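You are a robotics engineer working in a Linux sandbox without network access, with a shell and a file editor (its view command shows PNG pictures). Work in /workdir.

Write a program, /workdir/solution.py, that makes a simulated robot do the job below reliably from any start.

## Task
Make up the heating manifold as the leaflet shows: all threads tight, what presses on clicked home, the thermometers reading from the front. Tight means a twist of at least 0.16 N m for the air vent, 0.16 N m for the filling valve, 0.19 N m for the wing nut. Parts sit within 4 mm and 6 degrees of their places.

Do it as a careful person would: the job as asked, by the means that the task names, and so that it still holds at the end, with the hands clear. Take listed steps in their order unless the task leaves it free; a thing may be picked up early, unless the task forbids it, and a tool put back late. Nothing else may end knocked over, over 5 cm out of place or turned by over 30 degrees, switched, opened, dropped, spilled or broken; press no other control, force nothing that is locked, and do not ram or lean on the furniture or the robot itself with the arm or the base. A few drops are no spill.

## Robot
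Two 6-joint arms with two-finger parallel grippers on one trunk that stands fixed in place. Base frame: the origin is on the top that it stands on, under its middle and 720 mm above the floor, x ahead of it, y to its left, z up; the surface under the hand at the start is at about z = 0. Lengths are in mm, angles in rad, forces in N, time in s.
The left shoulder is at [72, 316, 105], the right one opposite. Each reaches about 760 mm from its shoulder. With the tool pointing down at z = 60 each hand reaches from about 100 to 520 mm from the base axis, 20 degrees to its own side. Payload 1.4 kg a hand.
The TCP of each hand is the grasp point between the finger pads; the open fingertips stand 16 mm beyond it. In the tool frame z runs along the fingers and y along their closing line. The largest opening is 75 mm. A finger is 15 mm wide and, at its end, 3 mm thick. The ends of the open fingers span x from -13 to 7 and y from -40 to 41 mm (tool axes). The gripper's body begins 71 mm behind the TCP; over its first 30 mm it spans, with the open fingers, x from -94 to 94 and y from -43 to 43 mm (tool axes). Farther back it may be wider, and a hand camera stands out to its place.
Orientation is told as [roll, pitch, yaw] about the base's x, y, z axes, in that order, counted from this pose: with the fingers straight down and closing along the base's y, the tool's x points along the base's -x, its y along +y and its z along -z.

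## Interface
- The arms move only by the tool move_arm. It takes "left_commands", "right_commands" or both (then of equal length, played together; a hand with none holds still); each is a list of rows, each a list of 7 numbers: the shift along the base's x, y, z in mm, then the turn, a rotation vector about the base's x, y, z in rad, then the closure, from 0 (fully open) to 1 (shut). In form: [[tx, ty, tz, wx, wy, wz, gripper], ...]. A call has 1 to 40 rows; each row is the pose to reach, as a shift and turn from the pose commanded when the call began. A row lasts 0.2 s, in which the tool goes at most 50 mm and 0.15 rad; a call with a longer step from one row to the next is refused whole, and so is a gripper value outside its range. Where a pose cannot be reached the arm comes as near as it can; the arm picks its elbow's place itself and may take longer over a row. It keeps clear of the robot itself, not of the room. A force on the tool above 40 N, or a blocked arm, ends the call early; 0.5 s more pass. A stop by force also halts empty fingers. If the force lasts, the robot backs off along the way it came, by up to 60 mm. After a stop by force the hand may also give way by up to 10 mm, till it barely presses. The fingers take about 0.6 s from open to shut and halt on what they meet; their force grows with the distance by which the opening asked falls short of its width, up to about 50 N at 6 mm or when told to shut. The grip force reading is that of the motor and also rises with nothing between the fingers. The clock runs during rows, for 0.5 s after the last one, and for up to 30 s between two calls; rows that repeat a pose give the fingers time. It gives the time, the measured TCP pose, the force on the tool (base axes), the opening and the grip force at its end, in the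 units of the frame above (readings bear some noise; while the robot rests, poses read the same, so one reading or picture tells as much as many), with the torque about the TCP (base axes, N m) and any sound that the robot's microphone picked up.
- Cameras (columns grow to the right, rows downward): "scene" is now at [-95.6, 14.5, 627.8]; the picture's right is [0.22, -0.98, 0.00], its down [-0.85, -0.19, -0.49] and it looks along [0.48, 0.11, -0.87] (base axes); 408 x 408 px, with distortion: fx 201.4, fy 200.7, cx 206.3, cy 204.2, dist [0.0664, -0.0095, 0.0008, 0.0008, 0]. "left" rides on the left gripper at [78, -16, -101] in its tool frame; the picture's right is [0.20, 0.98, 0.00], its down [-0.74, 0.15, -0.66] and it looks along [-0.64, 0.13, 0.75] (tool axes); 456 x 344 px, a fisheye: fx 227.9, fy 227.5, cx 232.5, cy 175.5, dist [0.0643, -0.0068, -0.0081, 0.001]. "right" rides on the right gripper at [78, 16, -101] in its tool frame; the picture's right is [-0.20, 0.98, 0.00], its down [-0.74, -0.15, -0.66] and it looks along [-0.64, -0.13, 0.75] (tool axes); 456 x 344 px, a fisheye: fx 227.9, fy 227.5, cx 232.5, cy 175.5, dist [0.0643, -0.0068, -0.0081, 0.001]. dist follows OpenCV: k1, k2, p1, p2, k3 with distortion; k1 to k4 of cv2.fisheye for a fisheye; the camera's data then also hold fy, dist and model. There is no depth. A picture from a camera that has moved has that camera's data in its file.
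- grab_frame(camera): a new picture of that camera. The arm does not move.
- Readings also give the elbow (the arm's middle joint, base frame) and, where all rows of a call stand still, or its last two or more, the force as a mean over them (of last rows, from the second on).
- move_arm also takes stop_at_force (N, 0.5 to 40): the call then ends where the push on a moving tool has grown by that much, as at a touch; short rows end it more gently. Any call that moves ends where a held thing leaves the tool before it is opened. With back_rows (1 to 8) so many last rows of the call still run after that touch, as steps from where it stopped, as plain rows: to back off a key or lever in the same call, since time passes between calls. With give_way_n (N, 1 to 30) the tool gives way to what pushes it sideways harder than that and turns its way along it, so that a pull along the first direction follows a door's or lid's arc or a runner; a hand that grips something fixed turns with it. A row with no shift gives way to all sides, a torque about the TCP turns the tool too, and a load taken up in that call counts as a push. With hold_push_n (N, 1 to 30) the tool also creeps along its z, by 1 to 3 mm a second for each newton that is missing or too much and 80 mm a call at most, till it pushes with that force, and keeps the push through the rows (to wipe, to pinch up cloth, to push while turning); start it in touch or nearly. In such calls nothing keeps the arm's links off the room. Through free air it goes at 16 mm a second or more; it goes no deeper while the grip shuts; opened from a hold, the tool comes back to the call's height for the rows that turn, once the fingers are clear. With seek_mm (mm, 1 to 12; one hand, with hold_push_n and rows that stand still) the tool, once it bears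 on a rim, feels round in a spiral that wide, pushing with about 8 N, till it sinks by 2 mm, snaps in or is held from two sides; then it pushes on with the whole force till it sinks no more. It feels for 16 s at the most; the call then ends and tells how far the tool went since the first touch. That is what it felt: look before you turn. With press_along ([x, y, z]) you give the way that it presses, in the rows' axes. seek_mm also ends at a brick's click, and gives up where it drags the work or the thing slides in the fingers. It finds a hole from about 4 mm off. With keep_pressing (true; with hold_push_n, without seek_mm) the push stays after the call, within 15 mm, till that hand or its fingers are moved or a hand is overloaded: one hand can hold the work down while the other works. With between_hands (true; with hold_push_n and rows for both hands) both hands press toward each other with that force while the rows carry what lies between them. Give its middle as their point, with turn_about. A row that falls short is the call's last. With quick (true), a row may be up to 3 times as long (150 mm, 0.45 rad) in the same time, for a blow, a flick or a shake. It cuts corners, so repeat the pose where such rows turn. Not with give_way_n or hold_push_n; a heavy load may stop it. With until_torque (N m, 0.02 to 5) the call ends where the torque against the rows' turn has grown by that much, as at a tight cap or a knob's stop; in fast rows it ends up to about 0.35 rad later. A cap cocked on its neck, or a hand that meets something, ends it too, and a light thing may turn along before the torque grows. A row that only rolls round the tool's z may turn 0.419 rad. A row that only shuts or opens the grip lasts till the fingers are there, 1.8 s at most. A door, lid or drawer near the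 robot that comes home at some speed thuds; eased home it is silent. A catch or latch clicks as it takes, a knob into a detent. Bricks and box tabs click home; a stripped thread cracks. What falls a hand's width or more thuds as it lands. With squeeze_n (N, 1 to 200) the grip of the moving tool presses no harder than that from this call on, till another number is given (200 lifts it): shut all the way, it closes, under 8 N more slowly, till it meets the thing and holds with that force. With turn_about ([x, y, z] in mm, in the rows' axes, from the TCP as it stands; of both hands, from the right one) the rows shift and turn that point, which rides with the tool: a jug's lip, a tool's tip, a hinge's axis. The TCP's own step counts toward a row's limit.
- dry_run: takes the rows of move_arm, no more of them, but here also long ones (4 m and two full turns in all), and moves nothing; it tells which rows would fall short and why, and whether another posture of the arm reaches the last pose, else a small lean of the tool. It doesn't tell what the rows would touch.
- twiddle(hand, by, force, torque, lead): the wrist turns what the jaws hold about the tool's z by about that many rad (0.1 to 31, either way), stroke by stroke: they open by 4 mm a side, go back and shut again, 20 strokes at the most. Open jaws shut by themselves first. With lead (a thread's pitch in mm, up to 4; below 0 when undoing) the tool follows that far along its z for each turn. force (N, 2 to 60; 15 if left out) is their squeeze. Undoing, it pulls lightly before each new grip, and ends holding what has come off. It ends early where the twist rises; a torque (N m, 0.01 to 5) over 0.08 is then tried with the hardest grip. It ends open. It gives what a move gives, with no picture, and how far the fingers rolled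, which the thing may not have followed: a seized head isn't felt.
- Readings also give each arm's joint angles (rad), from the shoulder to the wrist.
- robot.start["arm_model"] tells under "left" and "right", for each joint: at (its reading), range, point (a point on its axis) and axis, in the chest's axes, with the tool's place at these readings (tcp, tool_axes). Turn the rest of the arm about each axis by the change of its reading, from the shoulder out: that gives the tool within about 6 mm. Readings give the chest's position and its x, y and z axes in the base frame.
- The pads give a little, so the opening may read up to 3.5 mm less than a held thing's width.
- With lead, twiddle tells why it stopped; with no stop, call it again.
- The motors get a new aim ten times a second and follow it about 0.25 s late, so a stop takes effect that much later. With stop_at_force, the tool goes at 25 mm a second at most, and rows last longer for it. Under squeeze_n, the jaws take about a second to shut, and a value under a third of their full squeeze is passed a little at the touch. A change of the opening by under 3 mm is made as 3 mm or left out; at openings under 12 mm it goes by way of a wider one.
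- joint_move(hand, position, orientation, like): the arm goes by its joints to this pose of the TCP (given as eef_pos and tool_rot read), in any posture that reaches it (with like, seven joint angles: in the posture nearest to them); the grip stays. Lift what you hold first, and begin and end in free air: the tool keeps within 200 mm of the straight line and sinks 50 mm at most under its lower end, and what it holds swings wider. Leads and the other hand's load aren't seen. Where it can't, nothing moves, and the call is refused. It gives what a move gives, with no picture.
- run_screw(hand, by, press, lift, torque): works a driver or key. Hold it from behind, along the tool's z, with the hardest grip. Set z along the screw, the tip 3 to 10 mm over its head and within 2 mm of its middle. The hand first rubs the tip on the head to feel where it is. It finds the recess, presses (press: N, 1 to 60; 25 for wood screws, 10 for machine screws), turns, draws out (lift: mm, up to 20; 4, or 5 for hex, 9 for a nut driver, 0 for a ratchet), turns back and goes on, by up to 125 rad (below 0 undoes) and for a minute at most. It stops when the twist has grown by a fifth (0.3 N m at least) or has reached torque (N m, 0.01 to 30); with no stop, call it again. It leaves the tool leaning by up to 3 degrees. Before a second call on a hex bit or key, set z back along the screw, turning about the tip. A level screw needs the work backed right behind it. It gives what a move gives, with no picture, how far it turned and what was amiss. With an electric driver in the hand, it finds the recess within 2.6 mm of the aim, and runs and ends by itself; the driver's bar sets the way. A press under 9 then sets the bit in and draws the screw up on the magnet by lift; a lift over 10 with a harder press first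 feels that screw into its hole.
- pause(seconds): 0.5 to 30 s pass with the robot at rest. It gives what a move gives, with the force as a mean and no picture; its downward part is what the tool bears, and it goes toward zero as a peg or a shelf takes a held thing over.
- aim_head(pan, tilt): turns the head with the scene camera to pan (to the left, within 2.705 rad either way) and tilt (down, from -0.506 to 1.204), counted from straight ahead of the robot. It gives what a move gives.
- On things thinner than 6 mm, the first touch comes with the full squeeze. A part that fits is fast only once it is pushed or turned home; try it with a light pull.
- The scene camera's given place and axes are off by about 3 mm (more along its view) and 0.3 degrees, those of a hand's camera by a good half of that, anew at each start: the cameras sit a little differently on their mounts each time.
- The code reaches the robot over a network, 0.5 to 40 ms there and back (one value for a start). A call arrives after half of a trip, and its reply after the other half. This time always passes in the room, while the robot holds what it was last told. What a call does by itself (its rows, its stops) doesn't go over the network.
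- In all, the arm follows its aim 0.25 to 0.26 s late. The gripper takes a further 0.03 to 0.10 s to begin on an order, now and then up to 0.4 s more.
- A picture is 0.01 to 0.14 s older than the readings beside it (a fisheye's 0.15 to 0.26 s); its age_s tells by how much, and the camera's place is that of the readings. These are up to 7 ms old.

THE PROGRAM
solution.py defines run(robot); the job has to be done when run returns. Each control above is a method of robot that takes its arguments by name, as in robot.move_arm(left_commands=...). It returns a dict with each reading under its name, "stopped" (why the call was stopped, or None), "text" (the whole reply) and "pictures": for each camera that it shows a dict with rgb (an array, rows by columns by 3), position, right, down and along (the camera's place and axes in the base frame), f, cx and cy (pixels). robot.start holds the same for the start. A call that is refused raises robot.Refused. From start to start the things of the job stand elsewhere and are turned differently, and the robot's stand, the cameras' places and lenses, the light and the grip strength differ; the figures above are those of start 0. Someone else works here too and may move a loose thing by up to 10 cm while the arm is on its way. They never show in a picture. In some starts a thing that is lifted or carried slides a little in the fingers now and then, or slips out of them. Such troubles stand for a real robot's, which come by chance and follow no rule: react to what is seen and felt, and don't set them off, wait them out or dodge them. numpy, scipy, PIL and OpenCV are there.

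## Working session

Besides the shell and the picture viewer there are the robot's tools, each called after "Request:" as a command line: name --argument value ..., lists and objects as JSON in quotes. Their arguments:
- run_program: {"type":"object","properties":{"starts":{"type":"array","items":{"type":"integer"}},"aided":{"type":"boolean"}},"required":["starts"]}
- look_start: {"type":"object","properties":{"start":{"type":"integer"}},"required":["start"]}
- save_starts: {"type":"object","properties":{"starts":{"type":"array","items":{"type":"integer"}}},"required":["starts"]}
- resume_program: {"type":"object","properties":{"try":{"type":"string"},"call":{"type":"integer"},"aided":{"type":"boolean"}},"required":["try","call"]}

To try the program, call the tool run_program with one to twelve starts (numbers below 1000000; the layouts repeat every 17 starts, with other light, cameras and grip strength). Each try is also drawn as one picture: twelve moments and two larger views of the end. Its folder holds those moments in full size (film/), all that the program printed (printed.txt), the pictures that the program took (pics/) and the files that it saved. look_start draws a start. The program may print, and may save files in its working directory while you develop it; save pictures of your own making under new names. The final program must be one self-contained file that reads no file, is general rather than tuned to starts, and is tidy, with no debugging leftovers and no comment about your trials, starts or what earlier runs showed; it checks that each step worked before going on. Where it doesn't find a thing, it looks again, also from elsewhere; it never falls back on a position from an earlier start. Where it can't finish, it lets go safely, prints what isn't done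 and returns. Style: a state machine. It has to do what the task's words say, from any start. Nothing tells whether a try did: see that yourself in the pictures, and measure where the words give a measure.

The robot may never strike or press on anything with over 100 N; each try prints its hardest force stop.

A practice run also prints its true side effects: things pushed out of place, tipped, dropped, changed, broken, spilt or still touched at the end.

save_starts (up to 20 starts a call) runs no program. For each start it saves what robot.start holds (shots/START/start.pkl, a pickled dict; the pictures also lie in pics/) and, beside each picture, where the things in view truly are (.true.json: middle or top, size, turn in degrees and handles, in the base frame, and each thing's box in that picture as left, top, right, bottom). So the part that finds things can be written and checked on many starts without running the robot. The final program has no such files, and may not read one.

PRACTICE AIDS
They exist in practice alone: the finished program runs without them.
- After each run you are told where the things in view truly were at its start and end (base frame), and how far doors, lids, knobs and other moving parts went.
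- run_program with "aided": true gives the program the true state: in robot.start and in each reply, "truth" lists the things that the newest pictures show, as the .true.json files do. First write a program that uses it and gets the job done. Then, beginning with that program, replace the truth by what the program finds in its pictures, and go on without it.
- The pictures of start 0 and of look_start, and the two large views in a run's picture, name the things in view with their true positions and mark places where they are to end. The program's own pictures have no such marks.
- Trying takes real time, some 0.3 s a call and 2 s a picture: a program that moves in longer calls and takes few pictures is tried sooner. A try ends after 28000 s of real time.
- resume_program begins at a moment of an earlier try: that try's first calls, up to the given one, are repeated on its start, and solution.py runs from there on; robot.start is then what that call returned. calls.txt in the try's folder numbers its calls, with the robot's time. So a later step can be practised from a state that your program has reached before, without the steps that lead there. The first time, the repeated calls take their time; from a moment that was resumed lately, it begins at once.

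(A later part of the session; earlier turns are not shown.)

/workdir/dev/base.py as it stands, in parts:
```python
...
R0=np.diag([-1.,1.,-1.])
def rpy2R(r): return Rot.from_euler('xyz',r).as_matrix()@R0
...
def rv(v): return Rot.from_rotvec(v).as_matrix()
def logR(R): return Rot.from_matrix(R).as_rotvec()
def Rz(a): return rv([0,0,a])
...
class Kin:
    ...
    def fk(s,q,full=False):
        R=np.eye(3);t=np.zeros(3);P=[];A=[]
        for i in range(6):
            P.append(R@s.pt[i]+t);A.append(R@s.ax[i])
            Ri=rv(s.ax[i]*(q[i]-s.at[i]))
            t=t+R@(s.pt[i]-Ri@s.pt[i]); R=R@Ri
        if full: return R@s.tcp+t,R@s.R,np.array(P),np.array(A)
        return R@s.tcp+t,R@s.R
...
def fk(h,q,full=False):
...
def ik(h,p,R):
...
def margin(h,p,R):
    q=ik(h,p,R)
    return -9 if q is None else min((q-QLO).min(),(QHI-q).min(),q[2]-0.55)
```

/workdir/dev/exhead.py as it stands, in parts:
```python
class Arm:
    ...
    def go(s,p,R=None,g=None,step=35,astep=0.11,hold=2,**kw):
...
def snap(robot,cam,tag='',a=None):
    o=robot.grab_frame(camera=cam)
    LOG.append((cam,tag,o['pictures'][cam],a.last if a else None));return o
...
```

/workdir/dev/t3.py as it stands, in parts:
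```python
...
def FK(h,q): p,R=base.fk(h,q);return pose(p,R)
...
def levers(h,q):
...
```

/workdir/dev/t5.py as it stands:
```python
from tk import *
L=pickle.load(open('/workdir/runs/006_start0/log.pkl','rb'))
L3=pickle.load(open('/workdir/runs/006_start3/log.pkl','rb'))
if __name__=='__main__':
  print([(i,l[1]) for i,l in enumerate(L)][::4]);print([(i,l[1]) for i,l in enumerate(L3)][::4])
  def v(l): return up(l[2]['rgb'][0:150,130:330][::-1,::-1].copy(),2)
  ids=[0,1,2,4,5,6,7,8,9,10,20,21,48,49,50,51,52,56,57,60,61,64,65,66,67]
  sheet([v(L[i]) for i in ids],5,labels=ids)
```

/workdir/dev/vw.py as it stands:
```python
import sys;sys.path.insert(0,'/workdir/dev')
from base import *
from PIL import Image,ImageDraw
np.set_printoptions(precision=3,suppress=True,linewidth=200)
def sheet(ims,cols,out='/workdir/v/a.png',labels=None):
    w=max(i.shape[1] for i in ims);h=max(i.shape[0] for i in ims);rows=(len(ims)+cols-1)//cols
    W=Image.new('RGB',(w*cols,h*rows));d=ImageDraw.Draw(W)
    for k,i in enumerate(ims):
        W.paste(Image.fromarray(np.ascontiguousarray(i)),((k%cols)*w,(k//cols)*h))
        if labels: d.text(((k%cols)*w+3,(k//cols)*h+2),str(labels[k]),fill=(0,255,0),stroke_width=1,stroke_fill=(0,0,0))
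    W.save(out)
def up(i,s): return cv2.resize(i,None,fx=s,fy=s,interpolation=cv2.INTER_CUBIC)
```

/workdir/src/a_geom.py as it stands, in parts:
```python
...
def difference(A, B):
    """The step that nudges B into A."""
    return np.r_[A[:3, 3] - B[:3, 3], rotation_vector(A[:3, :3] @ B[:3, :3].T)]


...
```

View /workdir/v/a.png

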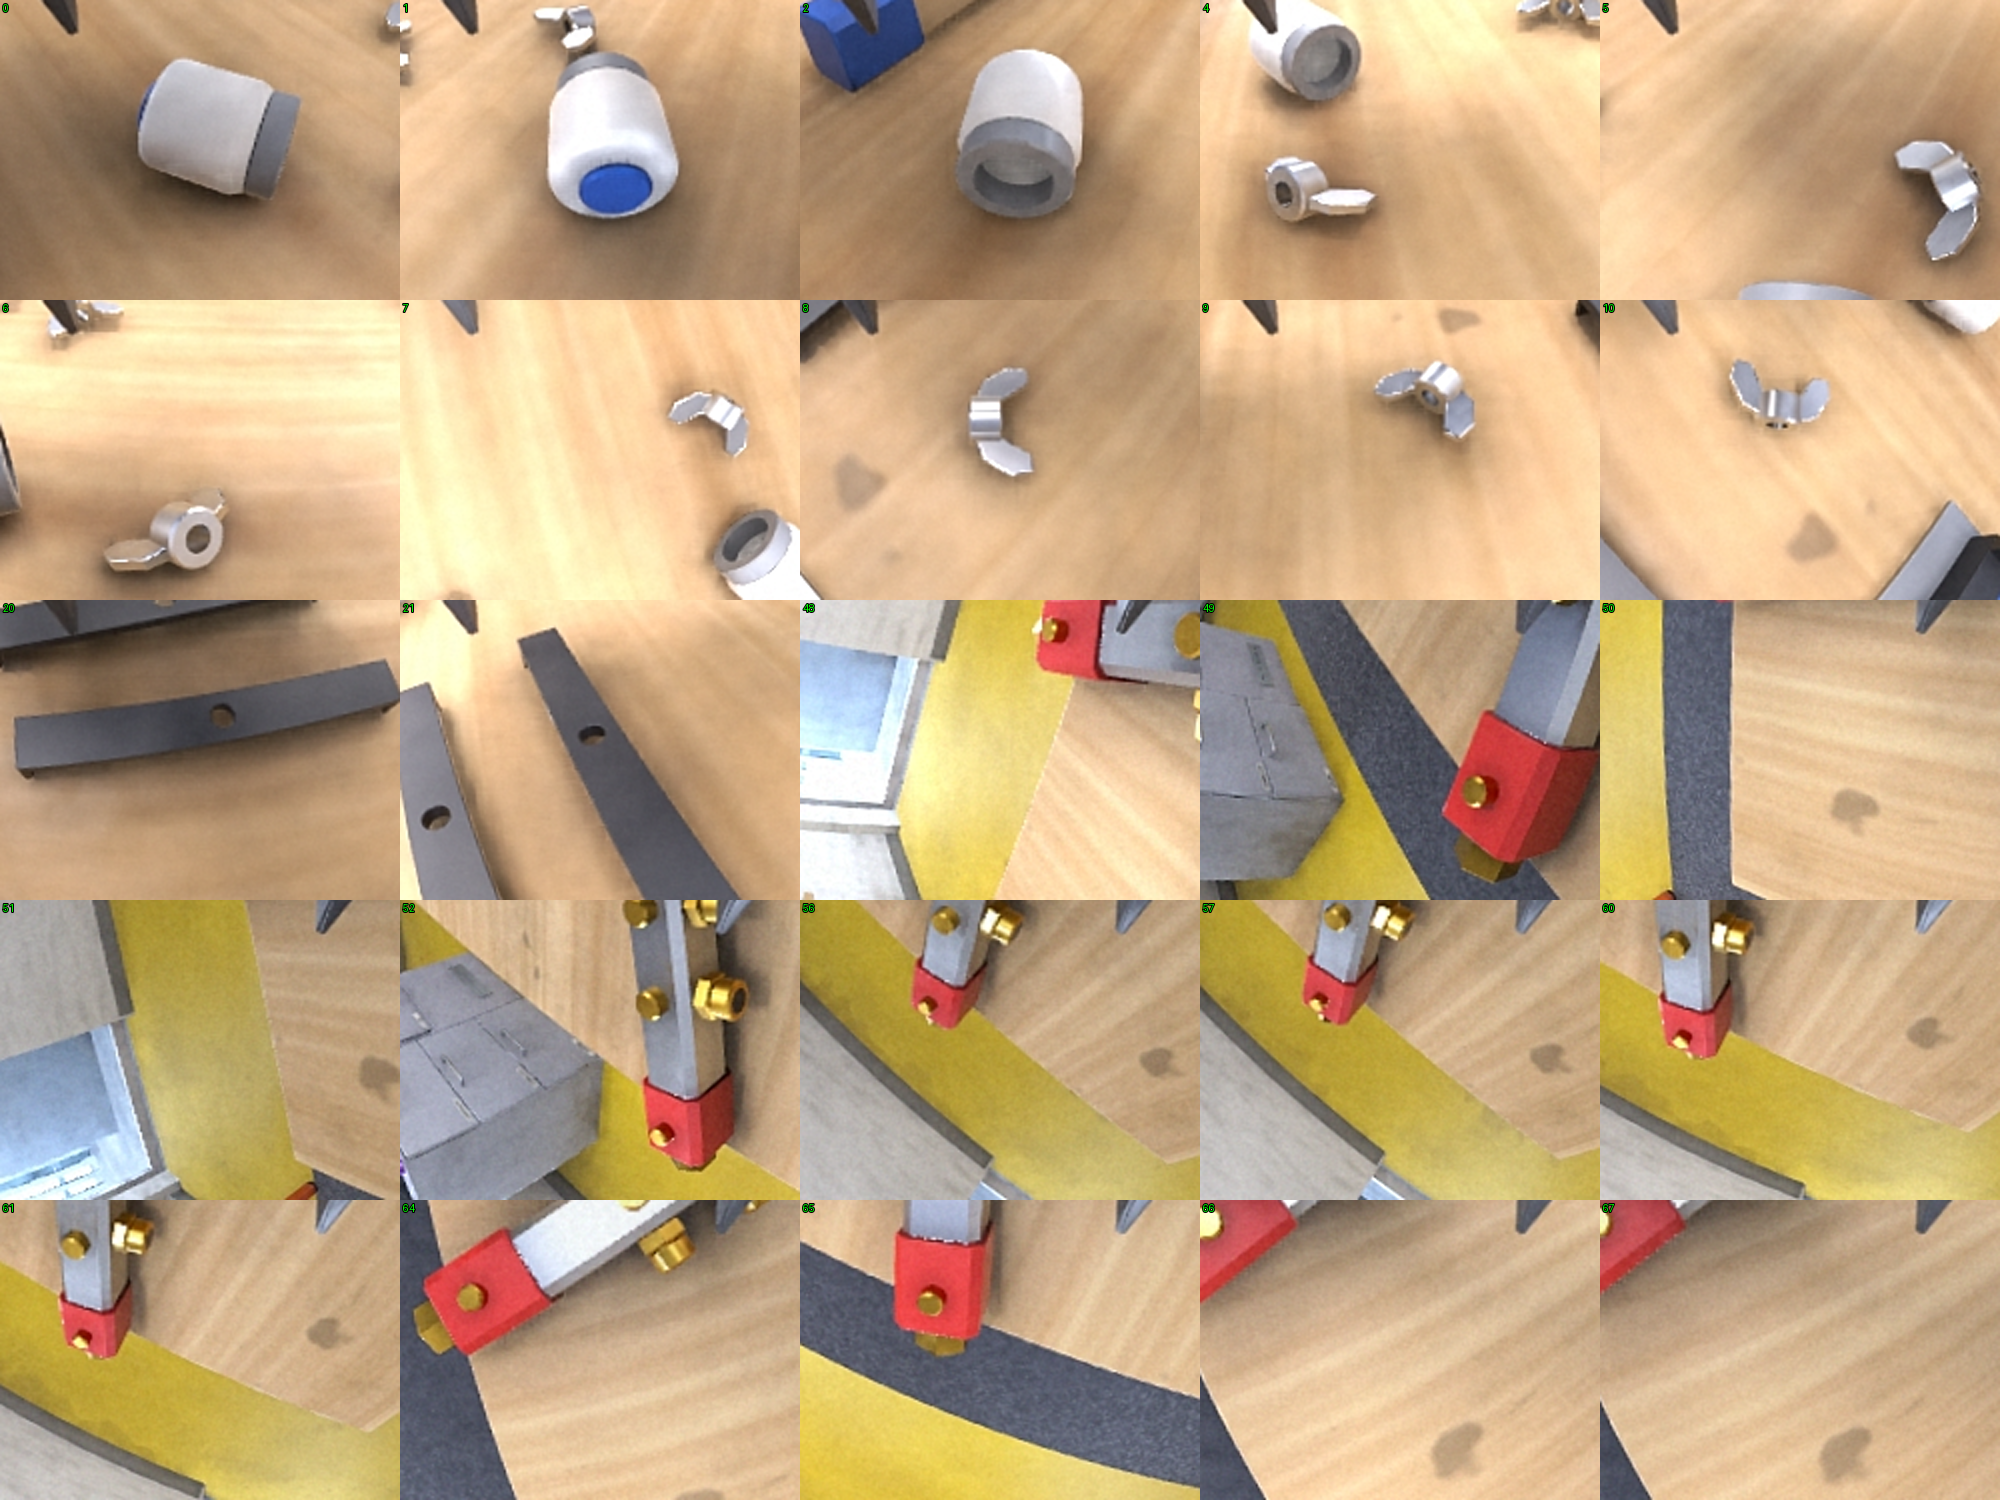

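```bash
cd /workdir/dev; python3 -c "
from tk import *
import base
for st in [0,3]:
  MOV=pickle.load(open(f'/workdir/runs/006_start{st}/mov.pkl','rb'));n=0;K=set()
  for i,(h,q,o,t) in enumerate(MOV):
    e=np.array(o[h+'_joint angles'])[base.J]-q
    ex=[l for l in o['text'].split('\n') if not l.startswith(('t:','left_','right_','chest','head'))]
    if ex or np.abs(e).max()>0.08:
        n+=1
        if n<14: print(st,i,h,q.round(2),e.round(2),[x[:170] for x in ex])
"
```

```text
0 0 right [-0.36 -0.05  1.7   1.11  1.43 -0.33] [ 0.01  0.02 -0.02  0.03  0.02  0.01] ["right joints allow a turn about the tool's z of: [2.443, -1.745]"]
0 1 left [-0.36 -0.05  1.7   1.11  1.43 -0.33] [-0.01  0.02  0.03  0.02  0.01 -0.02] ["left joints allow a turn about the tool's z of: [1.745, -2.443]"]
0 2 right [ 0.77 -0.31  2.26  0.88  1.57 -0.29] [-0.01  0.02 -0.02  0.02 -0.02 -0.01] ["right joints allow a turn about the tool's z of: [2.618, -1.92]"]
0 3 right [ 0.82 -0.07  2.07  1.36  2.04  1.82] [-0.01 -0.02  0.02 -0.02 -0.02 -0.01] ["right joints allow a turn about the tool's z of: [0.175, -4.189]"]
0 4 right [ 0.48 -0.06  2.07  1.4   1.08 -1.97] [ 0.01 -0.01  0.02 -0.02  0.02  0.02] ["right joints allow a turn about the tool's z of: [4.189, 0.0]"]
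0 5 right [ 0.12 -0.11  2.17  1.26  1.39  1.49] [ 0.01  0.02 -0.02  0.02 -0.02 -0.02] ["right joints allow a turn about the tool's z of: [0.524, -3.84]"]
0 6 right [ 0.02 -0.15  2.13  1.18  1.01 -1.54] [0.01 0.02 0.02 0.02 0.02 0.02] ["right joints allow a turn about the tool's z of: [3.84, -0.349]"]
0 7 right [ 0.27 -0.26  2.23  0.98  1.87  1.  ] [-0.01  0.02 -0.02  0.02 -0.02 -0.01] ["right joints allow a turn about the tool's z of: [1.047, -3.316]"]
0 8 right [ 0.36 -0.69  2.52  0.71  1.63 -0.28] [-0.03  0.12 -0.09  0.09  0.08  0.33] ["right hand out of reach, approached as far as the arm can: row 11 (row 11: the arm would meet the robot's body; short by 1.0 mm and 0.122 rad)", "right joints allow a turn about the tool's z of: [2.269, 0.0]"]
0 9 right [-0.29  0.15  1.86  1.37  1.42  1.12] [-0.06  0.02  0.03  0.03 -0.04  0.22] ["right joints allow a turn about the tool's z of: [0.524, -3.665]"]
0 10 right [0.28 0.25 1.72 1.03 1.66 0.56] [-0.06  0.05 -0.05  0.14 -0.05  0.3 ] ["right joints allow a turn about the tool's z of: [1.222, -2.967]"]
0 11 right [ 0.26  0.09  1.87  1.17  1.12 -1.74] [ 0.05  0.01  0.   -0.06  0.13  0.42] ["right joints allow a turn about the tool's z of: [3.665, -0.698]"]
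0 12 right [-0.01  0.28  1.75  1.33  1.32  1.79] [-0.04 -0.01  0.08 -0.   -0.1   0.25] ["right joints allow a turn about the tool's z of: [0.0, -4.189]"]
3 0 right [-0.36 -0.05  1.7   1.11  1.43 -0.33] [ 0.    0.01 -0.01  0.02  0.02  0.01] ["right joints allow a turn about the tool's z of: [2.443, -1.745]"]
3 1 left [-0.36 -0.05  1.7   1.11  1.43 -0.33] [ 0.01  0.02 -0.01  0.02  0.02  0.01] ["left joints allow a turn about the tool's z of: [1.745, -2.443]"]
3 2 right [ 0.19 -0.26  2.23  0.92  1.4  -0.85] [ 0.    0.02 -0.02  0.02  0.02  0.02] ["right joints allow a turn about the tool's z of: [3.142, -1.222]"]
3 3 right [ 0.03 -0.1   2.07  1.27  1.86  1.79] [ 0.   -0.02  0.02 -0.02 -0.02 -0.02] ["right joints allow a turn about the tool's z of: [0.175, -4.014]"]
3 4 right [ 0.6  -0.13  2.16  1.08  2.26  0.86] [-0.01 -0.01 -0.01  0.02 -0.02  0.02] ["right joints allow a turn about the tool's z of: [1.222, -3.142]"]
3 5 right [ 0.24  0.03  1.93  1.4   1.52 -1.96] [ 0.01 -0.02  0.02 -0.02  0.02  0.02] ["right joints allow a turn about the tool's z of: [4.189, 0.0]"]
3 6 right [-0.25  0.08  1.92  1.01  2.02  1.4 ] [ 0.01 -0.01  0.01  0.02 -0.02 -0.01] ["right joints allow a turn about the tool's z of: [0.524, -3.665]"]
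3 7 right [-0.44 -0.03  2.04  0.85  1.09 -1.21] [ 0.01  0.02 -0.01  0.02  0.02  0.02] ["right joints allow a turn about the tool's z of: [3.491, -0.698]"]
3 8 right [-0.76  0.21  1.75  1.37  1.26  1.95] [ 0.01 -0.02  0.02 -0.02 -0.02 -0.02] ["right joints allow a turn about the tool's z of: [0.0, -4.189]"]
3 9 right [-0.46 -0.26  2.3   0.51  1.54  0.48] [-0.01  0.02 -0.02  0.02 -0.02  0.01] ["right joints allow a turn about the tool's z of: [1.571, -2.618]"]
3 10 right [0.17 0.44 1.46 1.08 1.64 0.45] [-0.   -0.02  0.02 -0.02 -0.02  0.01] ["right joints allow a turn about the tool's z of: [1.571, -2.618]"]
3 11 right [ 0.14  0.31  1.61  1.28  1.12 -1.88] [ 0.01  0.02 -0.01 -0.02  0.02  0.02] ["right joints allow a turn about the tool's z of: [4.014, -0.175]"]
3 12 right [ 0.32 -0.5   2.5   0.32  1.47 -0.91] [-0.01  0.01 -0.02  0.03 -0.03 -0.02] ["right joints allow a turn about the tool's z of: [3.142, -1.047]"]
```

```bash
cd /workdir/dev; python3 -c "
from tk import *
import base
for st in [0,3]:
  MOV=pickle.load(open(f'/workdir/runs/006_start{st}/mov.pkl','rb'))
  for i,(h,q,o,t) in enumerate(MOV):
    e=np.array(o[h+'_joint angles'])[base.J]-q
    ex=[l[55:220] for l in o['text'].split('\n') if not l.startswith(('t:','left_','right_','chest','head')) and 'allow a turn' not in l]
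    if ex and (i<50 or st==3): print(st,i,h,q.round(2),base.fk(h,q)[0].round(),(q+e).round(2),o[h+'_eef_pos'],ex)
from t5 import L,L3
ids=[73,74,77,80,83,86]
ims=[up(L[i][2]['rgb'][40:240,150:350].copy(),2) for i in ids[1:]]
def v(l): return up(l[2]['rgb'][0:170,110:350][::-1,::-1].copy(),1.667)
sheet([v(L3[i]) for i in [24,25,26,27,28,32,33,34,35,36,37,38,40,41,42,16,17,18,20,21]],5)
"
```

```text
0 8 right [ 0.36 -0.69  2.52  0.71  1.63 -0.28] [ 259. -248.   84.] [ 0.33 -0.57  2.43  0.8   1.71  0.05] [257.6, -254.0, 83.6] ["an: row 11 (row 11: the arm would meet the robot's body; short by 1.0 mm and 0.122 rad)"]
0 16 right [-0.19 -0.02  2.04  1.13  2.12  1.88] [ 321. -402.   79.] [-0.28 -0.05  2.06  1.13  1.96  2.03] [315.2, -400.7, 75.1] ['an: row 35 (row 35: joint 6 at its end (1 is at the shoulder); short by 3.0 mm and 0.052 rad)']
0 24 right [ 0.11  0.65  1.14  1.44  1.17 -1.37] [ 458. -231.   81.] [0.24 0.6  1.23 1.51 1.81 0.97] [400.7, -220.3, 83.3] ['an: row 11 (row 11: joint 4 at its end (1 is at the shoulder); short by 2.0 mm and 0.052 rad)']
0 26 right [-0.3  -0.06  1.69  1.22  1.48 -0.28] [ 330. -380.  170.] [-0.16  0.03  1.74  1.51  1.76  1.69] [311.3, -329.9, 136.4] ['an: row 7 (row 7: joint 4 at its end (1 is at the shoulder); short by 10.0 mm and 0.052 rad)']
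0 28 right [ 0.7  -0.13  2.09  1.42  1.55  1.57] [ 164. -148.   96.] [ 1.16 -0.01  2.1   1.29  1.64  2.03] [124.3, -86.6, 58.3] ['an: row 4 (row 4: joint 6 at its end (1 is at the shoulder); short by 2.0 mm and 0.052 rad)']
0 30 right [ 1.71 -0.45  2.34  1.36  2.2   1.82] [ 103. -151.   90.] [ 1.74 -0.18  2.25  1.12  1.86  0.78] [47.5, -123.6, 60.7] ["an: row 18 (row 18: the arm would meet the robot's body; short by 1.0 mm and 0.07 rad)"]
0 31 right [ 1.4  -0.23  2.15  1.16  1.36 -1.97] [107. -63.  90.] [ 1.74 -0.18  2.25  1.12  1.86  0.79] [47.7, -123.5, 60.6] ["an: row 1 (row 1: the arm would meet the robot's body; short by 5.0 mm and 0.105 rad)"]
0 32 right [ 1.1  -0.89  2.61  0.64  1.52  0.63] [125. -97. 101.] [ 1.58 -0.25  2.29  1.19  1.86  1.08] [68.8, -143.0, 61.7] ["an: row 5 (row 5: the arm would meet the robot's body; short by 3.0 mm and 0.052 rad)"]
0 33 right [1.18 0.32 1.64 1.36 1.51 0.53] [134. -36.  92.] [1.48 0.33 1.88 1.5  1.75 0.86] [72.1, -119.3, 66.5] ['an: row 6 (row 6: joint 4 at its end (1 is at the shoulder); short by 6.0 mm and 0.07 rad)']
0 34 right [ 1.37 -0.86  2.58  0.75  1.35 -1.11] [104. -95.  99.] [ 1.73 -0.04  2.09  1.4   1.84  0.67] [54.4, -152.4, 89.2] ["an: row 6 (row 6: the arm would meet the robot's body; short by 4.0 mm and 0.07 rad)"]
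0 35 right [-0.3  -0.06  1.69  1.22  1.48 -0.28] [ 330. -380.  170.] [0.97 0.01 1.99 1.51 1.79 0.53] [155.4, -184.6, 109.5] ['an: row 7 (row 7: joint 4 at its end (1 is at the shoulder); short by 4.0 mm and 0.035 rad)']
0 36 left [ 0.22 -0.66  2.43  0.88  1.67  0.04] [241. 274.  90.] [ 0.19 -0.62  2.38  0.94  1.64  0.01] [240.5, 275.6, 96.5] ["n: row 6 (row 6: the arm would meet the robot's body; short by 9.0 mm and 0.017 rad)"]
0 37 left [-0.29 -0.29  2.18  1.44  1.   -1.92] [235. 295. 103.] [ 0.19 -0.62  2.38  0.92  1.64  0.02] [243.0, 275.4, 96.9] ["n: row 1 (row 1: the arm would meet the robot's body; short by 7.0 mm and 0.105 rad)"]
0 38 left [-0.08 -0.37  2.18  1.42  1.72  1.9 ] [231. 298. 106.] [ 0.2  -0.07  2.09  1.51  1.83  1.01] [193.4, 279.9, 97.9] ['n: row 12 (row 12: joint 4 at its end (1 is at the shoulder); short by 4.0 mm and 0.087 rad)']
0 41 left [-0.91 -0.36  2.19  1.35  1.15 -1.91] [196. 426. 104.] [-0.12 -0.16  2.32  1.35  2.3   0.71] [153.6, 401.1, 88.4] ["n: row 3 (row 3: the arm would meet the robot's body; short by 7.0 mm and 0.122 rad)"]
0 42 left [-0.6  -0.96  2.49  0.97  1.63 -0.21] [178. 403. 110.] [-0.27  0.02  2.27  1.5   2.24  1.12] [131.8, 395.1, 82.5] ['n: row 7 (row 7: joint 4 at its end (1 is at the shoulder); short by 4.0 mm and 0.087 rad)']
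0 43 left [-1.11 -0.18  2.1   1.41  1.58  1.81] [181. 451.  99.] [-0.44  0.07  2.22  1.51  2.12  1.09] [128.2, 391.5, 77.1] ['n: row 3 (row 3: joint 4 at its end (1 is at the shoulder); short by 2.0 mm and 0.052 rad)']
0 45 left [-1.19  0.14  1.79  1.03  1.4  -0.7 ] [177. 595.  90.] [-1.7  -0.92  2.86  0.57  0.82 -2.03] [117.3, 516.7, 65.4] ['n: row 18 (row 18: joint 6 at its end (1 is at the shoulder); short by 3.0 mm and 0.105 rad)']
0 46 left [-0.82 -0.26  2.21  0.74  2.15  0.53] [187. 543. 105.] [-0.17 -0.84  2.96  0.45  2.69 -0.59] [131.8, 475.2, 80.0] ["n: row 9 (row 9: the arm would meet the robot's body; short by 2.0 mm and 0.07 rad)"]
0 47 left [-0.77  0.15  1.82  1.36  1.8  -1.94] [208. 553. 101.] [-0.17 -1.03  2.95  0.59  2.62 -0.74] [126.7, 473.2, 89.6] ["n: row 3 (row 3: the arm would meet the robot's body; short by 4.0 mm and 0.14 rad)"]
0 48 left [ 0.39 -0.38  2.3   0.76  1.91  0.55] [299. 239.  92.] [-0.08 -0.88  2.95  0.62  2.67 -0.58] [129.1, 465.2, 76.2] ["n: row 1 (row 1: the arm would meet the robot's body; short by 6.0 mm and 0.035 rad)"]
0 49 left [ 0.15 -0.42  2.25  1.12  1.22 -1.9 ] [280. 249. 103.] [-0.08 -0.94  2.95  0.64  2.68 -0.61] [129.2, 466.1, 82.5] ["n: row 1 (row 1: the arm would meet the robot's body; short by 4.0 mm and 0.07 rad)"]
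3 18 right [ 0.59 -0.7   2.43  1.06  1.17 -0.66] [ 162. -182.   92.] [ 0.59 -0.68  2.41  1.02  1.19 -0.66] [177.3, -177.7, 97.7] ["an: row 9 (row 9: the arm would meet the robot's body; short by 6.0 mm and 0.017 rad)"]
3 19 right [ 1.15 -0.3   2.22  1.45  2.03  1.89] [ 155. -176.   93.] [ 0.59 -0.68  2.41  1.02  1.19 -0.65] [176.4, -177.6, 97.4] ["an: row 1 (row 1: the arm would meet the robot's body; short by 6.0 mm and 0.105 rad)"]
3 20 right [ 1.08 -0.46  2.28  1.4   1.49 -1.9 ] [ 157. -181.   96.] [ 0.57 -0.22  2.22  1.5   1.12 -1.4 ] [140.3, -208.1, 91.6] ['an: row 8 (row 8: joint 4 at its end (1 is at the shoulder); short by 4.0 mm and 0.052 rad)']
3 21 right [ 0.72 -0.3   2.18  1.19  1.58  0.38] [ 178. -177.   96.] [ 0.19 -0.49  2.32  1.39  1.07 -0.87] [150.2, -231.4, 100.6] ["an: row 9 (row 9: the arm would meet the robot's body; short by 1.0 mm and 0.052 rad)"]
3 22 right [ 1.13  0.08  1.88  1.04  1.13 -1.09] [158. -10.  91.] [ 0.81  0.03  2.    1.51  0.99 -1.69] [150.6, -125.4, 93.7] ['an: row 13 (row 13: joint 4 at its end (1 is at the shoulder); short by 5.0 mm and 0.052 rad)']
3 25 right [ 1.32 -0.55  2.46  0.57  1.56 -0.56] [143. -61.  93.] [ 0.47 -0.87  2.51  0.91  1.02  0.03] [154.1, -154.3, 114.4] ["an: row 1 (row 1: the arm would meet the robot's body; short by 3.0 mm and 0.07 rad)"]
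3 51 left [ 0.78 -0.69  2.43  1.1   2.06  0.94] [199. 229.  92.] [ 0.67 -0.52  2.32  1.26  1.72 -0.29] [174.9, 256.5, 97.6] ["n: row 17 (row 17: the arm would meet the robot's body; short by 1.0 mm and 0.087 rad)"]
3 53 left [-0.37 -0.42  2.25  1.39  0.86 -1.21] [209. 275. 116.] [-0.09 -0.15  2.14  1.51  1.3  -0.56] [172.6, 288.1, 108.8] ['n: row 6 (row 6: joint 4 at its end (1 is at the shoulder); short by 3.0 mm and 0.052 rad)']
3 58 left [-0.3  -0.06  1.69  1.22  1.48 -0.28] [330. 380. 170.] [0.23 0.1  1.68 1.51 1.61 0.17] [275.3, 248.0, 144.3] ['n: row 11 (row 11: joint 4 at its end (1 is at the shoulder); short by 18.0 mm and 0.07 rad)']
```

View /workdir/v/a.png

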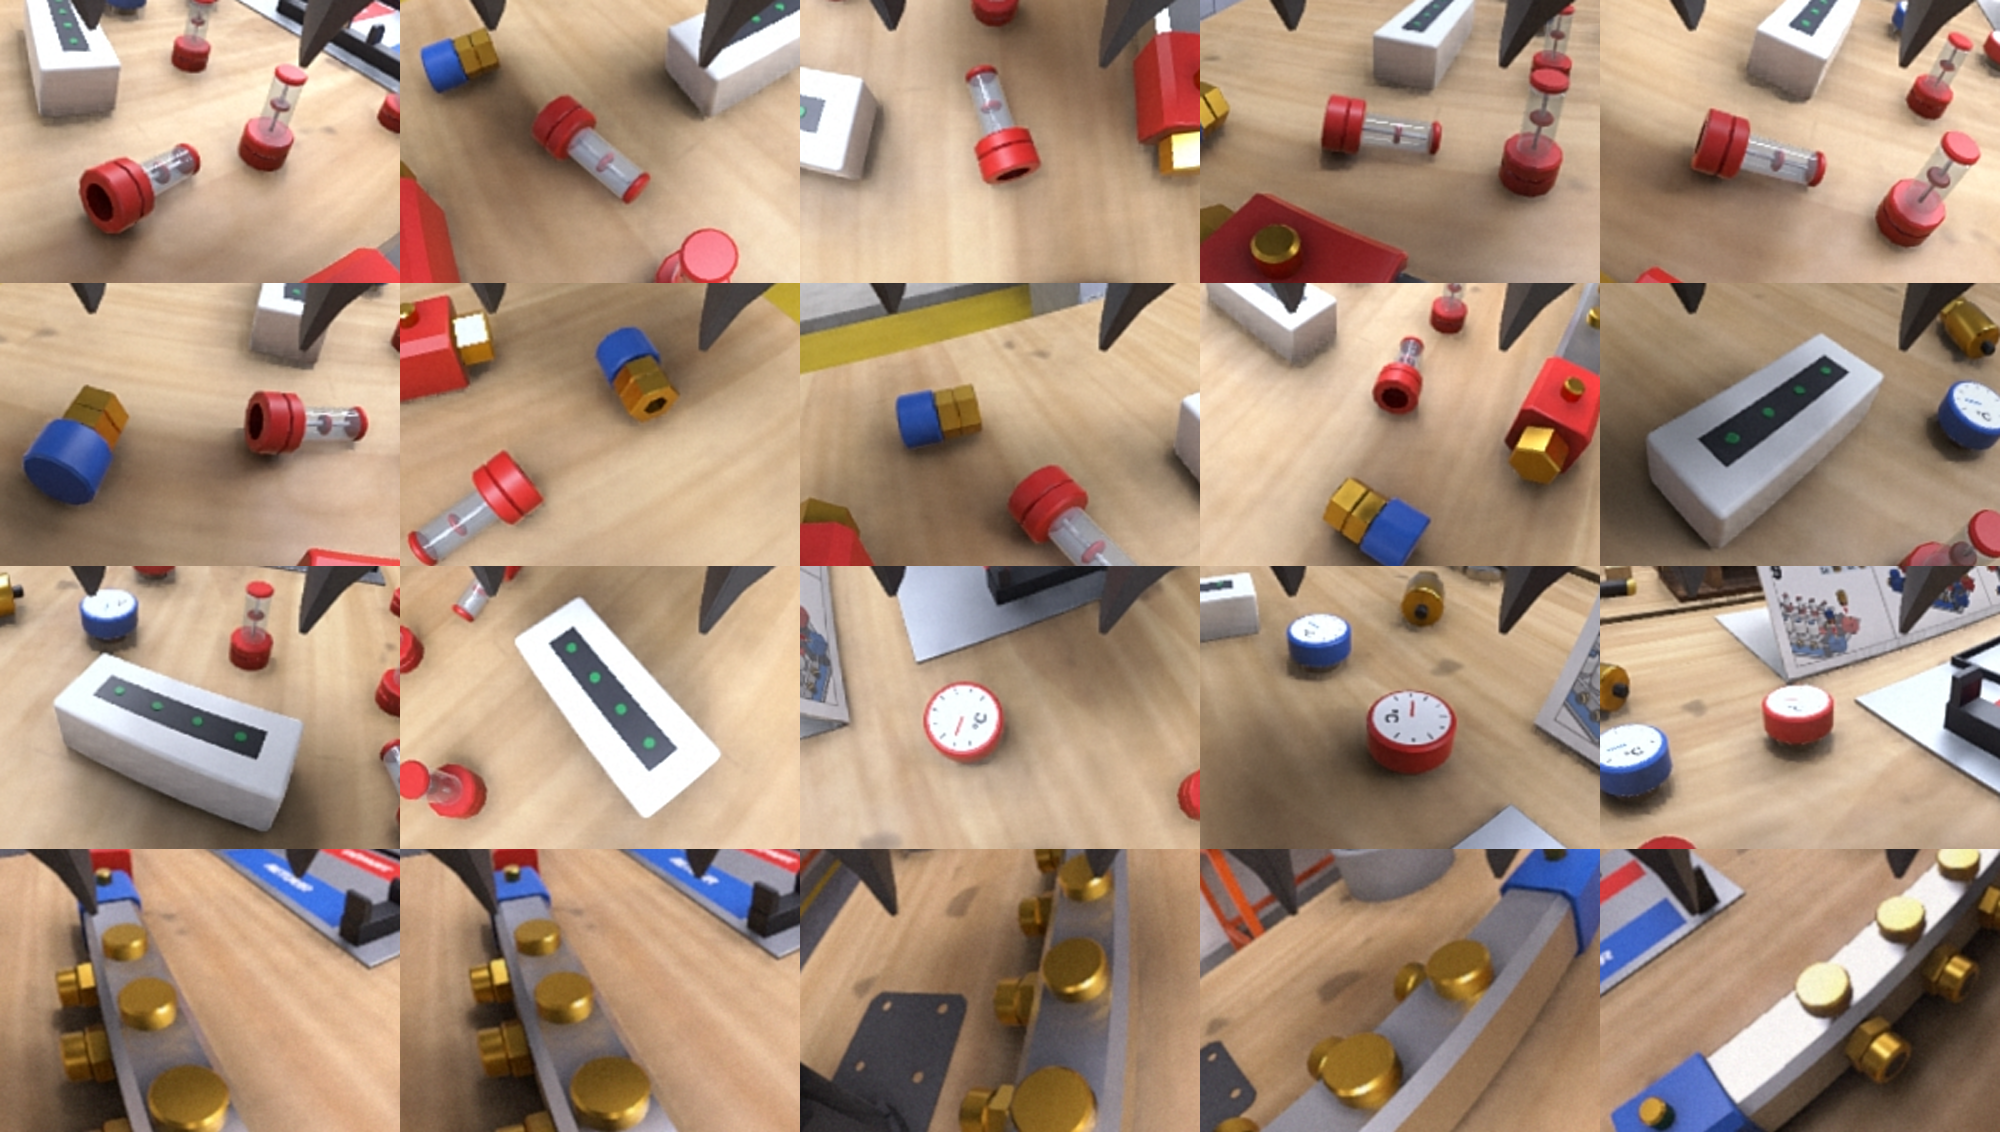

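```bash
cd /workdir/dev; cat > t6.py <<'EOF'
from t3 import *
def jac(h,q):
    T=FK(h,q);return np.array([difference(FK(h,q+1e-5*e),T)/1e-5 for e in np.eye(6)]).T*np.array([1e-3]*3+[1]*3)[:,None]
for st in [0,2,3]:
  MOV=pickle.load(open(f'/workdir/runs/005_start{st}/mov.pkl','rb'))
  for h in ['right','left']:
    M=[m for m in MOV if m[0]==h][:55];E=[];Tq=[];G=[]
    for _,c,o,_ in M:
        q=np.array(o[h+'_joint angles'])[base.J];E.append(q-c);Tq.append(jac(h,q).T@np.r_[o[h+'_force'],o[h+'_moment']]);G.append(levers(h,q))
    E=np.array(E);Tq=np.array(Tq);G=np.array(G);out=[]
    for j in range(6):
        A=np.c_[E[:,j],np.ones(len(E))];x=np.linalg.lstsq(A,Tq[:,j],rcond=None)[0];out.append('[k %.1f b %.2f ±%.4f]'%(*x,np.std(A@x-Tq[:,j])/abs(x[0])))
    print(st,h,*out)
EOF
python3 t6.py
cd ..; cat > dev/expl4.py <<'EOF'
def main(robot):
    rng=np.random.default_rng(int(abs(robot.start['head pan, tilt'][0])*1000))
    A={h:Arm(robot,h) for h in ['right','left']}
    for h in A:
        sg=1 if h=='right' else -1
        A[h].go([400,-420*sg,200],rpy2R([0,-0.5,0]))
    D=[]
    if robot.start['head pan, tilt'][0]>0.2:
      l,r=A['left'],A['right']
      l.go([330,230,200],rpy2R([0,-0.8,-1.1]))
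      r.go([400,-200,200],rpy2R([0,-0.5,0]))
      for k,(p,rr,g) in enumerate([([370,30,150],[0,-.3,0],0),([370,30,150],[0,-.3,0],1),([370,30,150],[0,-.2,1.57],0),([370,30,150],[0,-.2,1.57],1),([370,30,150],[0,-.2,-1.2],0),([370,30,150],[0,-.2,0.8],0.5),([370,30,200],[0,-1.3,1.0],0),([370,30,200],[0,-1.3,0.3],0)]):
        R=rpy2R(rr)
        if k==4: R=rv([0.3,-.3,0])@rpy2R([0,0,-1.0])
        if k in (2,3): R=rv([0.2,-.3,0])@rpy2R([0,0,1.57])
        if k==5: R=rv([0.2,-.3,0])@rpy2R([0,0,.8])
        if margin('right',p,R)<0.02: print('skip',k);continue
        o=r.go(p,R,g=g,hold=4);snap(robot,'left','grip',r);snap(robot,'right','self',r);snap(robot,'scene','grip',r)
        if 'short' in o['text']: print(k,o['text'][-400:]);break
      r.go([400,-420,200],rpy2R([0,-0.5,0]));l.go([330,350,170],rpy2R([0,-0.4,0]))
      a=l;h='left';sg=-1
      for name,x,y in [('valve',450,485),('vent',650,530),('rt',521,276)]:
        t=np.array([x,y,20.]);C=[]
        for k in range(3000):
            R=rv([*rng.uniform(-1,1,2),0])@Rz(rng.uniform(-3.1,3.1))@R0
            p=t-R@[rng.uniform(5,40),0,rng.uniform(40,110)]
            if margin(h,p,R)<0.08 or p[2]<(88 if name!='vent' else 70): continue
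            pts=[p+R@v for v in [[110,0,-100],[-94,0,-71],[0,80,-71],[0,-80,-71],[0,40,16],[0,-40,16]]]
            if min(v[2] for v in pts[:4])<95 or any(v[0]>570 and abs(v[1])<270 for v in pts): continue
            c=p+R@[78,16*sg,-101];C.append(((c-t)/np.linalg.norm(c-t),np.linalg.norm(c-t),p,R))
        used=[]
        for n in range(6):
            C.sort(key=lambda c:c[1]/300-min([np.linalg.norm(c[0]-u) for u in used]+[1]));c=C[0]
            q=ik(h,a.p,a.R);q[1]-=0.2;a.go(*fk(h,q),hold=0);q=ik(h,c[2],c[3]);q[1]-=0.2;a.go(*fk(h,q),hold=0)
            a.go(c[2],c[3],g=0);snap(robot,h,name,a);used.append(c[0])
      return
    for h in ['right','left']:
      a=A[h];n=0;t0=time.time()
      while n<500:
        sg=1 if h=='right' else -1
        r=rng.uniform(60,300);an=rng.uniform(-1.9,1.9)
        p=np.array([60+r*np.cos(an),-300*sg+r*np.sin(an),rng.uniform(10,160)])
        R=rv([*rng.uniform(-.7,.7,2),0])@Rz(rng.uniform(-3.1,3.1))@R0
        if margin(h,p,R)<0.05: continue
        q0=ik(h,a.p,a.R);q1=ik(h,p,R)
        qs=[q0+(q1-q0)*[1,0,0,0,0,1]*k/6 for k in range(1,7)];qs+=[qs[-1]+(q1-qs[-1])*k/30 for k in range(1,31)]
        rows=[[float(v) for v in list(pp-a.p)+list(logR(RR@a.R.T))+[0]] for pp,RR in [fk(h,q) for q in qs]]
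        try: o=robot.dry_run(**{h+'_commands':rows})
        except robot.Refused as e: print(e);n+=50;continue
        D.append((h,qs,o['text']));n+=1
      print(time.time()-t0)
    pickle.dump(D,open('dry.pkl','wb'))
    for d in D[:4]: print(d[2])
EOF
cat dev/base.py dev/exhead.py dev/expl4.py > solution.py
```

```text
0 right [k 13.2 b -0.04 ±0.0215] [k -9.8 b 0.03 ±0.0264] [k 32.2 b -0.01 ±0.0101] [k -11.8 b 0.07 ±0.0376] [k 0.6 b 0.02 ±0.1866] [k 1.2 b -0.01 ±0.0547]
0 left [k 13.3 b -0.05 ±0.0190] [k -8.0 b 0.16 ±0.0267] [k 30.7 b -0.05 ±0.0081] [k -7.3 b 0.03 ±0.0576] [k 0.7 b 0.02 ±0.1393] [k -0.7 b 0.02 ±0.0897]
2 right [k 4.6 b -0.00 ±0.0484] [k -8.5 b 0.09 ±0.0299] [k 33.9 b 0.03 ±0.0080] [k -8.8 b 0.07 ±0.0513] [k 0.5 b 0.01 ±0.1878] [k 1.8 b -0.01 ±0.0428]
2 left [k 15.1 b -0.01 ±0.0214] [k -8.3 b 0.08 ±0.0329] [k 29.7 b 0.00 ±0.0134] [k -14.5 b 0.07 ±0.0273] [k 2.6 b 0.02 ±0.0417] [k 1.9 b -0.00 ±0.0441]
3 right [k 7.0 b 0.06 ±0.0328] [k -7.6 b 0.08 ±0.0242] [k 32.3 b 0.03 ±0.0087] [k -8.6 b 0.06 ±0.0498] [k 1.4 b -0.01 ±0.0654] [k 2.0 b -0.01 ±0.0341]
3 left [k 13.1 b 0.06 ±0.0242] [k -8.4 b 0.02 ±0.0297] [k 32.9 b 0.01 ±0.0093] [k -14.4 b 0.13 ±0.0249] [k -0.3 b -0.02 ±0.3986] [k 1.2 b 0.02 ±0.0557]
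```

Request:
run_program --starts '[0,3]'

```text
start 0: the program ran to its end; ended at 168 s after 112 calls; force stops 0; side effects: none; picture: runs/007_start0/film.png
truly, at the start (base frame, mm): red-ended bar middle [202.0, 432.0, 26.0], turned -78.0 degrees; blue-ended bar middle [109.0, 13.0, 26.0], turned -93.0 degrees; clamp middle [449.0, -227.0, 9.0], turned 5.0 degrees; clamp middle [505.0, -210.0, 9.0], turned -170.0 degrees; control unit middle [576.0, 375.0, 17.0], turned -169.0 degrees; wing nut middle [279.0, -251.0, 9.0], turned 54.0 degrees; wing nut middle [351.0, -192.0, 9.0], turned -136.0 degrees; flow meter middle [394.0, 242.0, 28.0], turned -68.0 degrees; flow meter middle [304.0, 242.0, 28.0], turned -82.0 degrees; flow meter middle [455.0, 278.0, 28.0], turned -86.0 degrees; flow meter middle [380.0, 436.0, 28.0], turned -64.0 degrees; actuator middle [224.0, -174.0, 20.0], turned 118.0 degrees; actuator middle [557.0, -421.0, 20.0], turned -146.0 degrees; actuator middle [324.0, -416.0, 20.0], turned 114.0 degrees; actuator middle [420.0, -413.0, 20.0], turned 158.0 degrees; red thermometer middle [521.0, 276.0, 13.0], turned -65.0 degrees
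truly, at the end (base frame, mm): red-ended bar middle [202.0, 432.0, 26.0], turned -78.0 degrees; blue-ended bar middle [109.0, 13.0, 26.0], turned -93.0 degrees; clamp middle [449.0, -227.0, 9.0], turned 5.0 degrees; clamp middle [505.0, -210.0, 9.0], turned -170.0 degrees; control unit middle [576.0, 375.0, 17.0], turned -169.0 degrees; wing nut middle [279.0, -251.0, 9.0], turned 54.0 degrees; wing nut middle [351.0, -192.0, 9.0], turned -136.0 degrees; flow meter middle [394.0, 242.0, 28.0], turned -68.0 degrees; flow meter middle [304.0, 242.0, 28.0], turned -82.0 degrees; flow meter middle [455.0, 278.0, 28.0], turned -86.0 degrees; flow meter middle [380.0, 436.0, 28.0], turned -64.0 degrees; actuator middle [224.0, -174.0, 20.0], turned 118.0 degrees; actuator middle [557.0, -421.0, 20.0], turned -146.0 degrees; actuator middle [324.0, -416.0, 20.0], turned 114.0 degrees; actuator middle [420.0, -413.0, 20.0], turned 158.0 degrees; red thermometer middle [521.0, 276.0, 13.0], turned -65.0 degrees
real 139.15451073646545 1798798328.7428005

start 3: the program ran to its end; ended at 20 s after 1004 calls; force stops 0; side effects: none; picture: runs/007_start3/film.png
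truly, at the start (base frame, mm): red-ended bar middle [204.0, 232.0, 26.0], turned -100.0 degrees; blue-ended bar middle [156.0, -184.0, 26.0], turned -91.0 degrees; clamp middle [588.0, -498.0, 9.0], turned 87.0 degrees; clamp middle [470.0, -274.0, 9.0], turned 1.0 degrees; control unit middle [453.0, 379.0, 17.0], turned -9.0 degrees; wing nut middle [409.0, -220.0, 9.0], turned 142.0 degrees; wing nut middle [360.0, -403.0, 9.0], turned 37.0 degrees; flow meter middle [429.0, 289.0, 28.0], turned -122.0 degrees; flow meter middle [301.0, 193.0, 28.0], turned -113.0 degrees; flow meter middle [331.0, 309.0, 28.0], turned -82.0 degrees; flow meter middle [335.0, 382.0, 12.0], turned -3.0 degrees; actuator middle [287.0, -280.0, 20.0], turned -81.0 degrees; actuator middle [379.0, -508.0, 20.0], turned 139.0 degrees; actuator middle [406.0, -318.0, 20.0], turned 47.0 degrees; actuator middle [528.0, -388.0, 20.0], turned 155.0 degrees; red thermometer middle [529.0, 201.0, 13.0], turned -125.0 degrees
truly, at the end (base frame, mm): red-ended bar middle [204.0, 232.0, 26.0], turned -100.0 degrees; blue-ended bar middle [156.0, -184.0, 26.0], turned -91.0 degrees; clamp middle [588.0, -498.0, 9.0], turned 87.0 degrees; clamp middle [470.0, -274.0, 9.0], turned 1.0 degrees; control unit middle [453.0, 379.0, 17.0], turned -9.0 degrees; wing nut middle [409.0, -220.0, 9.0], turned 142.0 degrees; wing nut middle [360.0, -403.0, 9.0], turned 37.0 degrees; flow meter middle [429.0, 289.0, 28.0], turned -122.0 degrees; flow meter middle [301.0, 193.0, 28.0], turned -113.0 degrees; flow meter middle [331.0, 309.0, 28.0], turned -82.0 degrees; flow meter middle [335.0, 382.0, 12.0], turned -3.0 degrees; actuator middle [287.0, -280.0, 20.0], turned -81.0 degrees; actuator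 middle [379.0, -508.0, 20.0], turned 139.0 degrees; actuator middle [406.0, -318.0, 20.0], turned 47.0 degrees; actuator middle [528.0, -388.0, 20.0], turned 155.0 degrees; red thermometer middle [529.0, 201.0, 13.0], turned -125.0 degrees
71.38502597808838
73.27798962593079
every row is in reach
every row is in reach
every row is in reach
every row is in reach
real 148.41419982910156 1798798328.5890315
```

```bash
cd /workdir/dev; cat > t7.py <<'EOF'
from t3 import *
import re
D=pickle.load(open('/workdir/runs/007_start3/dry.pkl','rb'))
OK=[];BAD=[];other=set()
for h,qs,t in D:
    m=re.search(r'row (\d+)',t)
    if 'every row' in t: OK+=[(h,q) for q in qs[8::3]];continue
    if "robot's body" not in t: other.add(re.sub(r'[\d.]+','#',t)[:150]);continue
    k=int(m.group(1))-1;BAD.append((h,qs[k],t));OK+=[(h,q) for q in qs[max(6,k-2):k]]
print(len(OK),len(BAD),other,BAD[0][2])
pickle.dump((OK,BAD),open('/workdir/v/self.pkl','wb'))
L=pickle.load(open('/workdir/runs/007_start0/log.pkl','rb'))
print([(i,l[0],l[1]) for i,l in enumerate(L)][::3])
ims=[up(L[i][2]['rgb'][70:344,90:400][::-1,::-1].copy(),1.6) for i in range(0,24,3)]
sheet(ims,4)
EOF
python3 t7.py
```

```text
6832 324 {'left hand would fall short: row #, #, #, #, #, #, #, #, #, #, #, #, #, #, #, #, #, #, #, #, #, # (row #: joint # at its end (# is at the shoulder); sh', 'left hand would fall short: row # (row #: joint # at its end (# is at the shoulder); short by # mm and # rad; another posture of the arm reaches the l', 'right hand would fall short: row #, #, # (row #: joint # at its end (# is at the shoulder); short by # mm and # rad; another posture of the arm reache', 'left hand would fall short: row #, #, #, #, #, #, #, #, #, #, #, #, #, #, # (row #: joint #, # at its end (# is at the shoulder); short by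 # mm and # ', 'left hand would fall short: row #, #, # (row #: joint # at its end (# is at the shoulder); short by # mm and # rad; another posture of the arm reaches', 'left hand would fall short: row #, #, #, #, #, #, #, #, #, #, #, #, #, #, #, #, # (row #: joint # at its end (# is at the shoulder); short by # mm and', 'right hand would fall short: row #, #, #, #, #, #, #, #, #, #, #, #, #, #, #, #, #, #, #, #, #, #, #, #, #, #, #, #, #, #, # (row #: joint # at its en', 'left hand would fall short: row #, #, #, #, # (row #: joint # at its end (# is at the shoulder); short by # mm and # rad; no clear posture reaches the', 'right hand would fall short: row # (row #: joint # at its end (# is at the shoulder); short by # mm and # rad; another posture of the arm reaches the ', 'right hand would fall short: row #, #, #, #, #, #, #, #, #, #, #, #, #, #, #, #, #, #, #, #, #, #, #, #, # (row #: joint # at its end (# is at the sho', 'right hand would fall short: row #, #, #, #, #, #, #, #, #, #, #, #, #, #, #, #, # (row #: joint # at its end (# is at the shoulder); short by # mm an', 'right hand would fall short: row #, #, #, #, #, #, #, #, #, #, #, #, #, #, #, #, #, #, #, #, #, #, #, #, #, #, #, #, #, #, #, # (row #: joint # at its', 'left hand would fall short: row #, #, #, #, #, #, #, #, #, #, #, #, #, #, #, # (row #: joint # at its end (# is at the shoulder); short by # mm and # ', 'left hand would fall short: row #, #, #, #, #, #, # (row #: joint # at its end (# is at the shoulder); short by # mm and # rad; no clear posture reach', 'left hand would fall short: row #, #, #, #, #, #, #, #, #, #, #, #, #, #, #, #, #, #, #, #, #, #, #, #, #, #, #, #, #, #, #, # (row #: joint # at its ', 'right hand would fall short: row #, #, #, # (row #: joint # at its end (# is at the shoulder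); short by # mm and # rad; no clear posture reaches the l', 'right hand would fall short: row #, #, #, #, #, #, #, #, #, #, #, #, #, #, #, #, #, # (row #: joint # at its end (# is at the shoulder); short by # mm', 'left hand would fall short: row #, #, #, #, #, #, #, #, #, #, #, #, #, #, #, #, #, #, #, #, #, #, #, #, #, #, #, #, #, #, # (row #: joint # at its end'} right hand would fall short: row 31, 32, 33, 34, 35, 36 (row 31: the arm would meet the robot's body; short by 6.0 mm and 0.017 rad; no clear posture reaches the last pose from here; it does with the tool turned by [-0.279, 0.175, -0.401] rad about the base axes)
[(0, 'left', 'grip'), (3, 'left', 'grip'), (6, 'left', 'grip'), (9, 'left', 'grip'), (12, 'left', 'grip'), (15, 'left', 'grip'), (18, 'left', 'grip'), (21, 'left', 'grip'), (24, 'left', 'valve'), (27, 'left', 'valve'), (30, 'left', 'vent'), (33, 'left', 'vent'), (36, 'left', 'rt'), (39, 'left', 'rt')]
```

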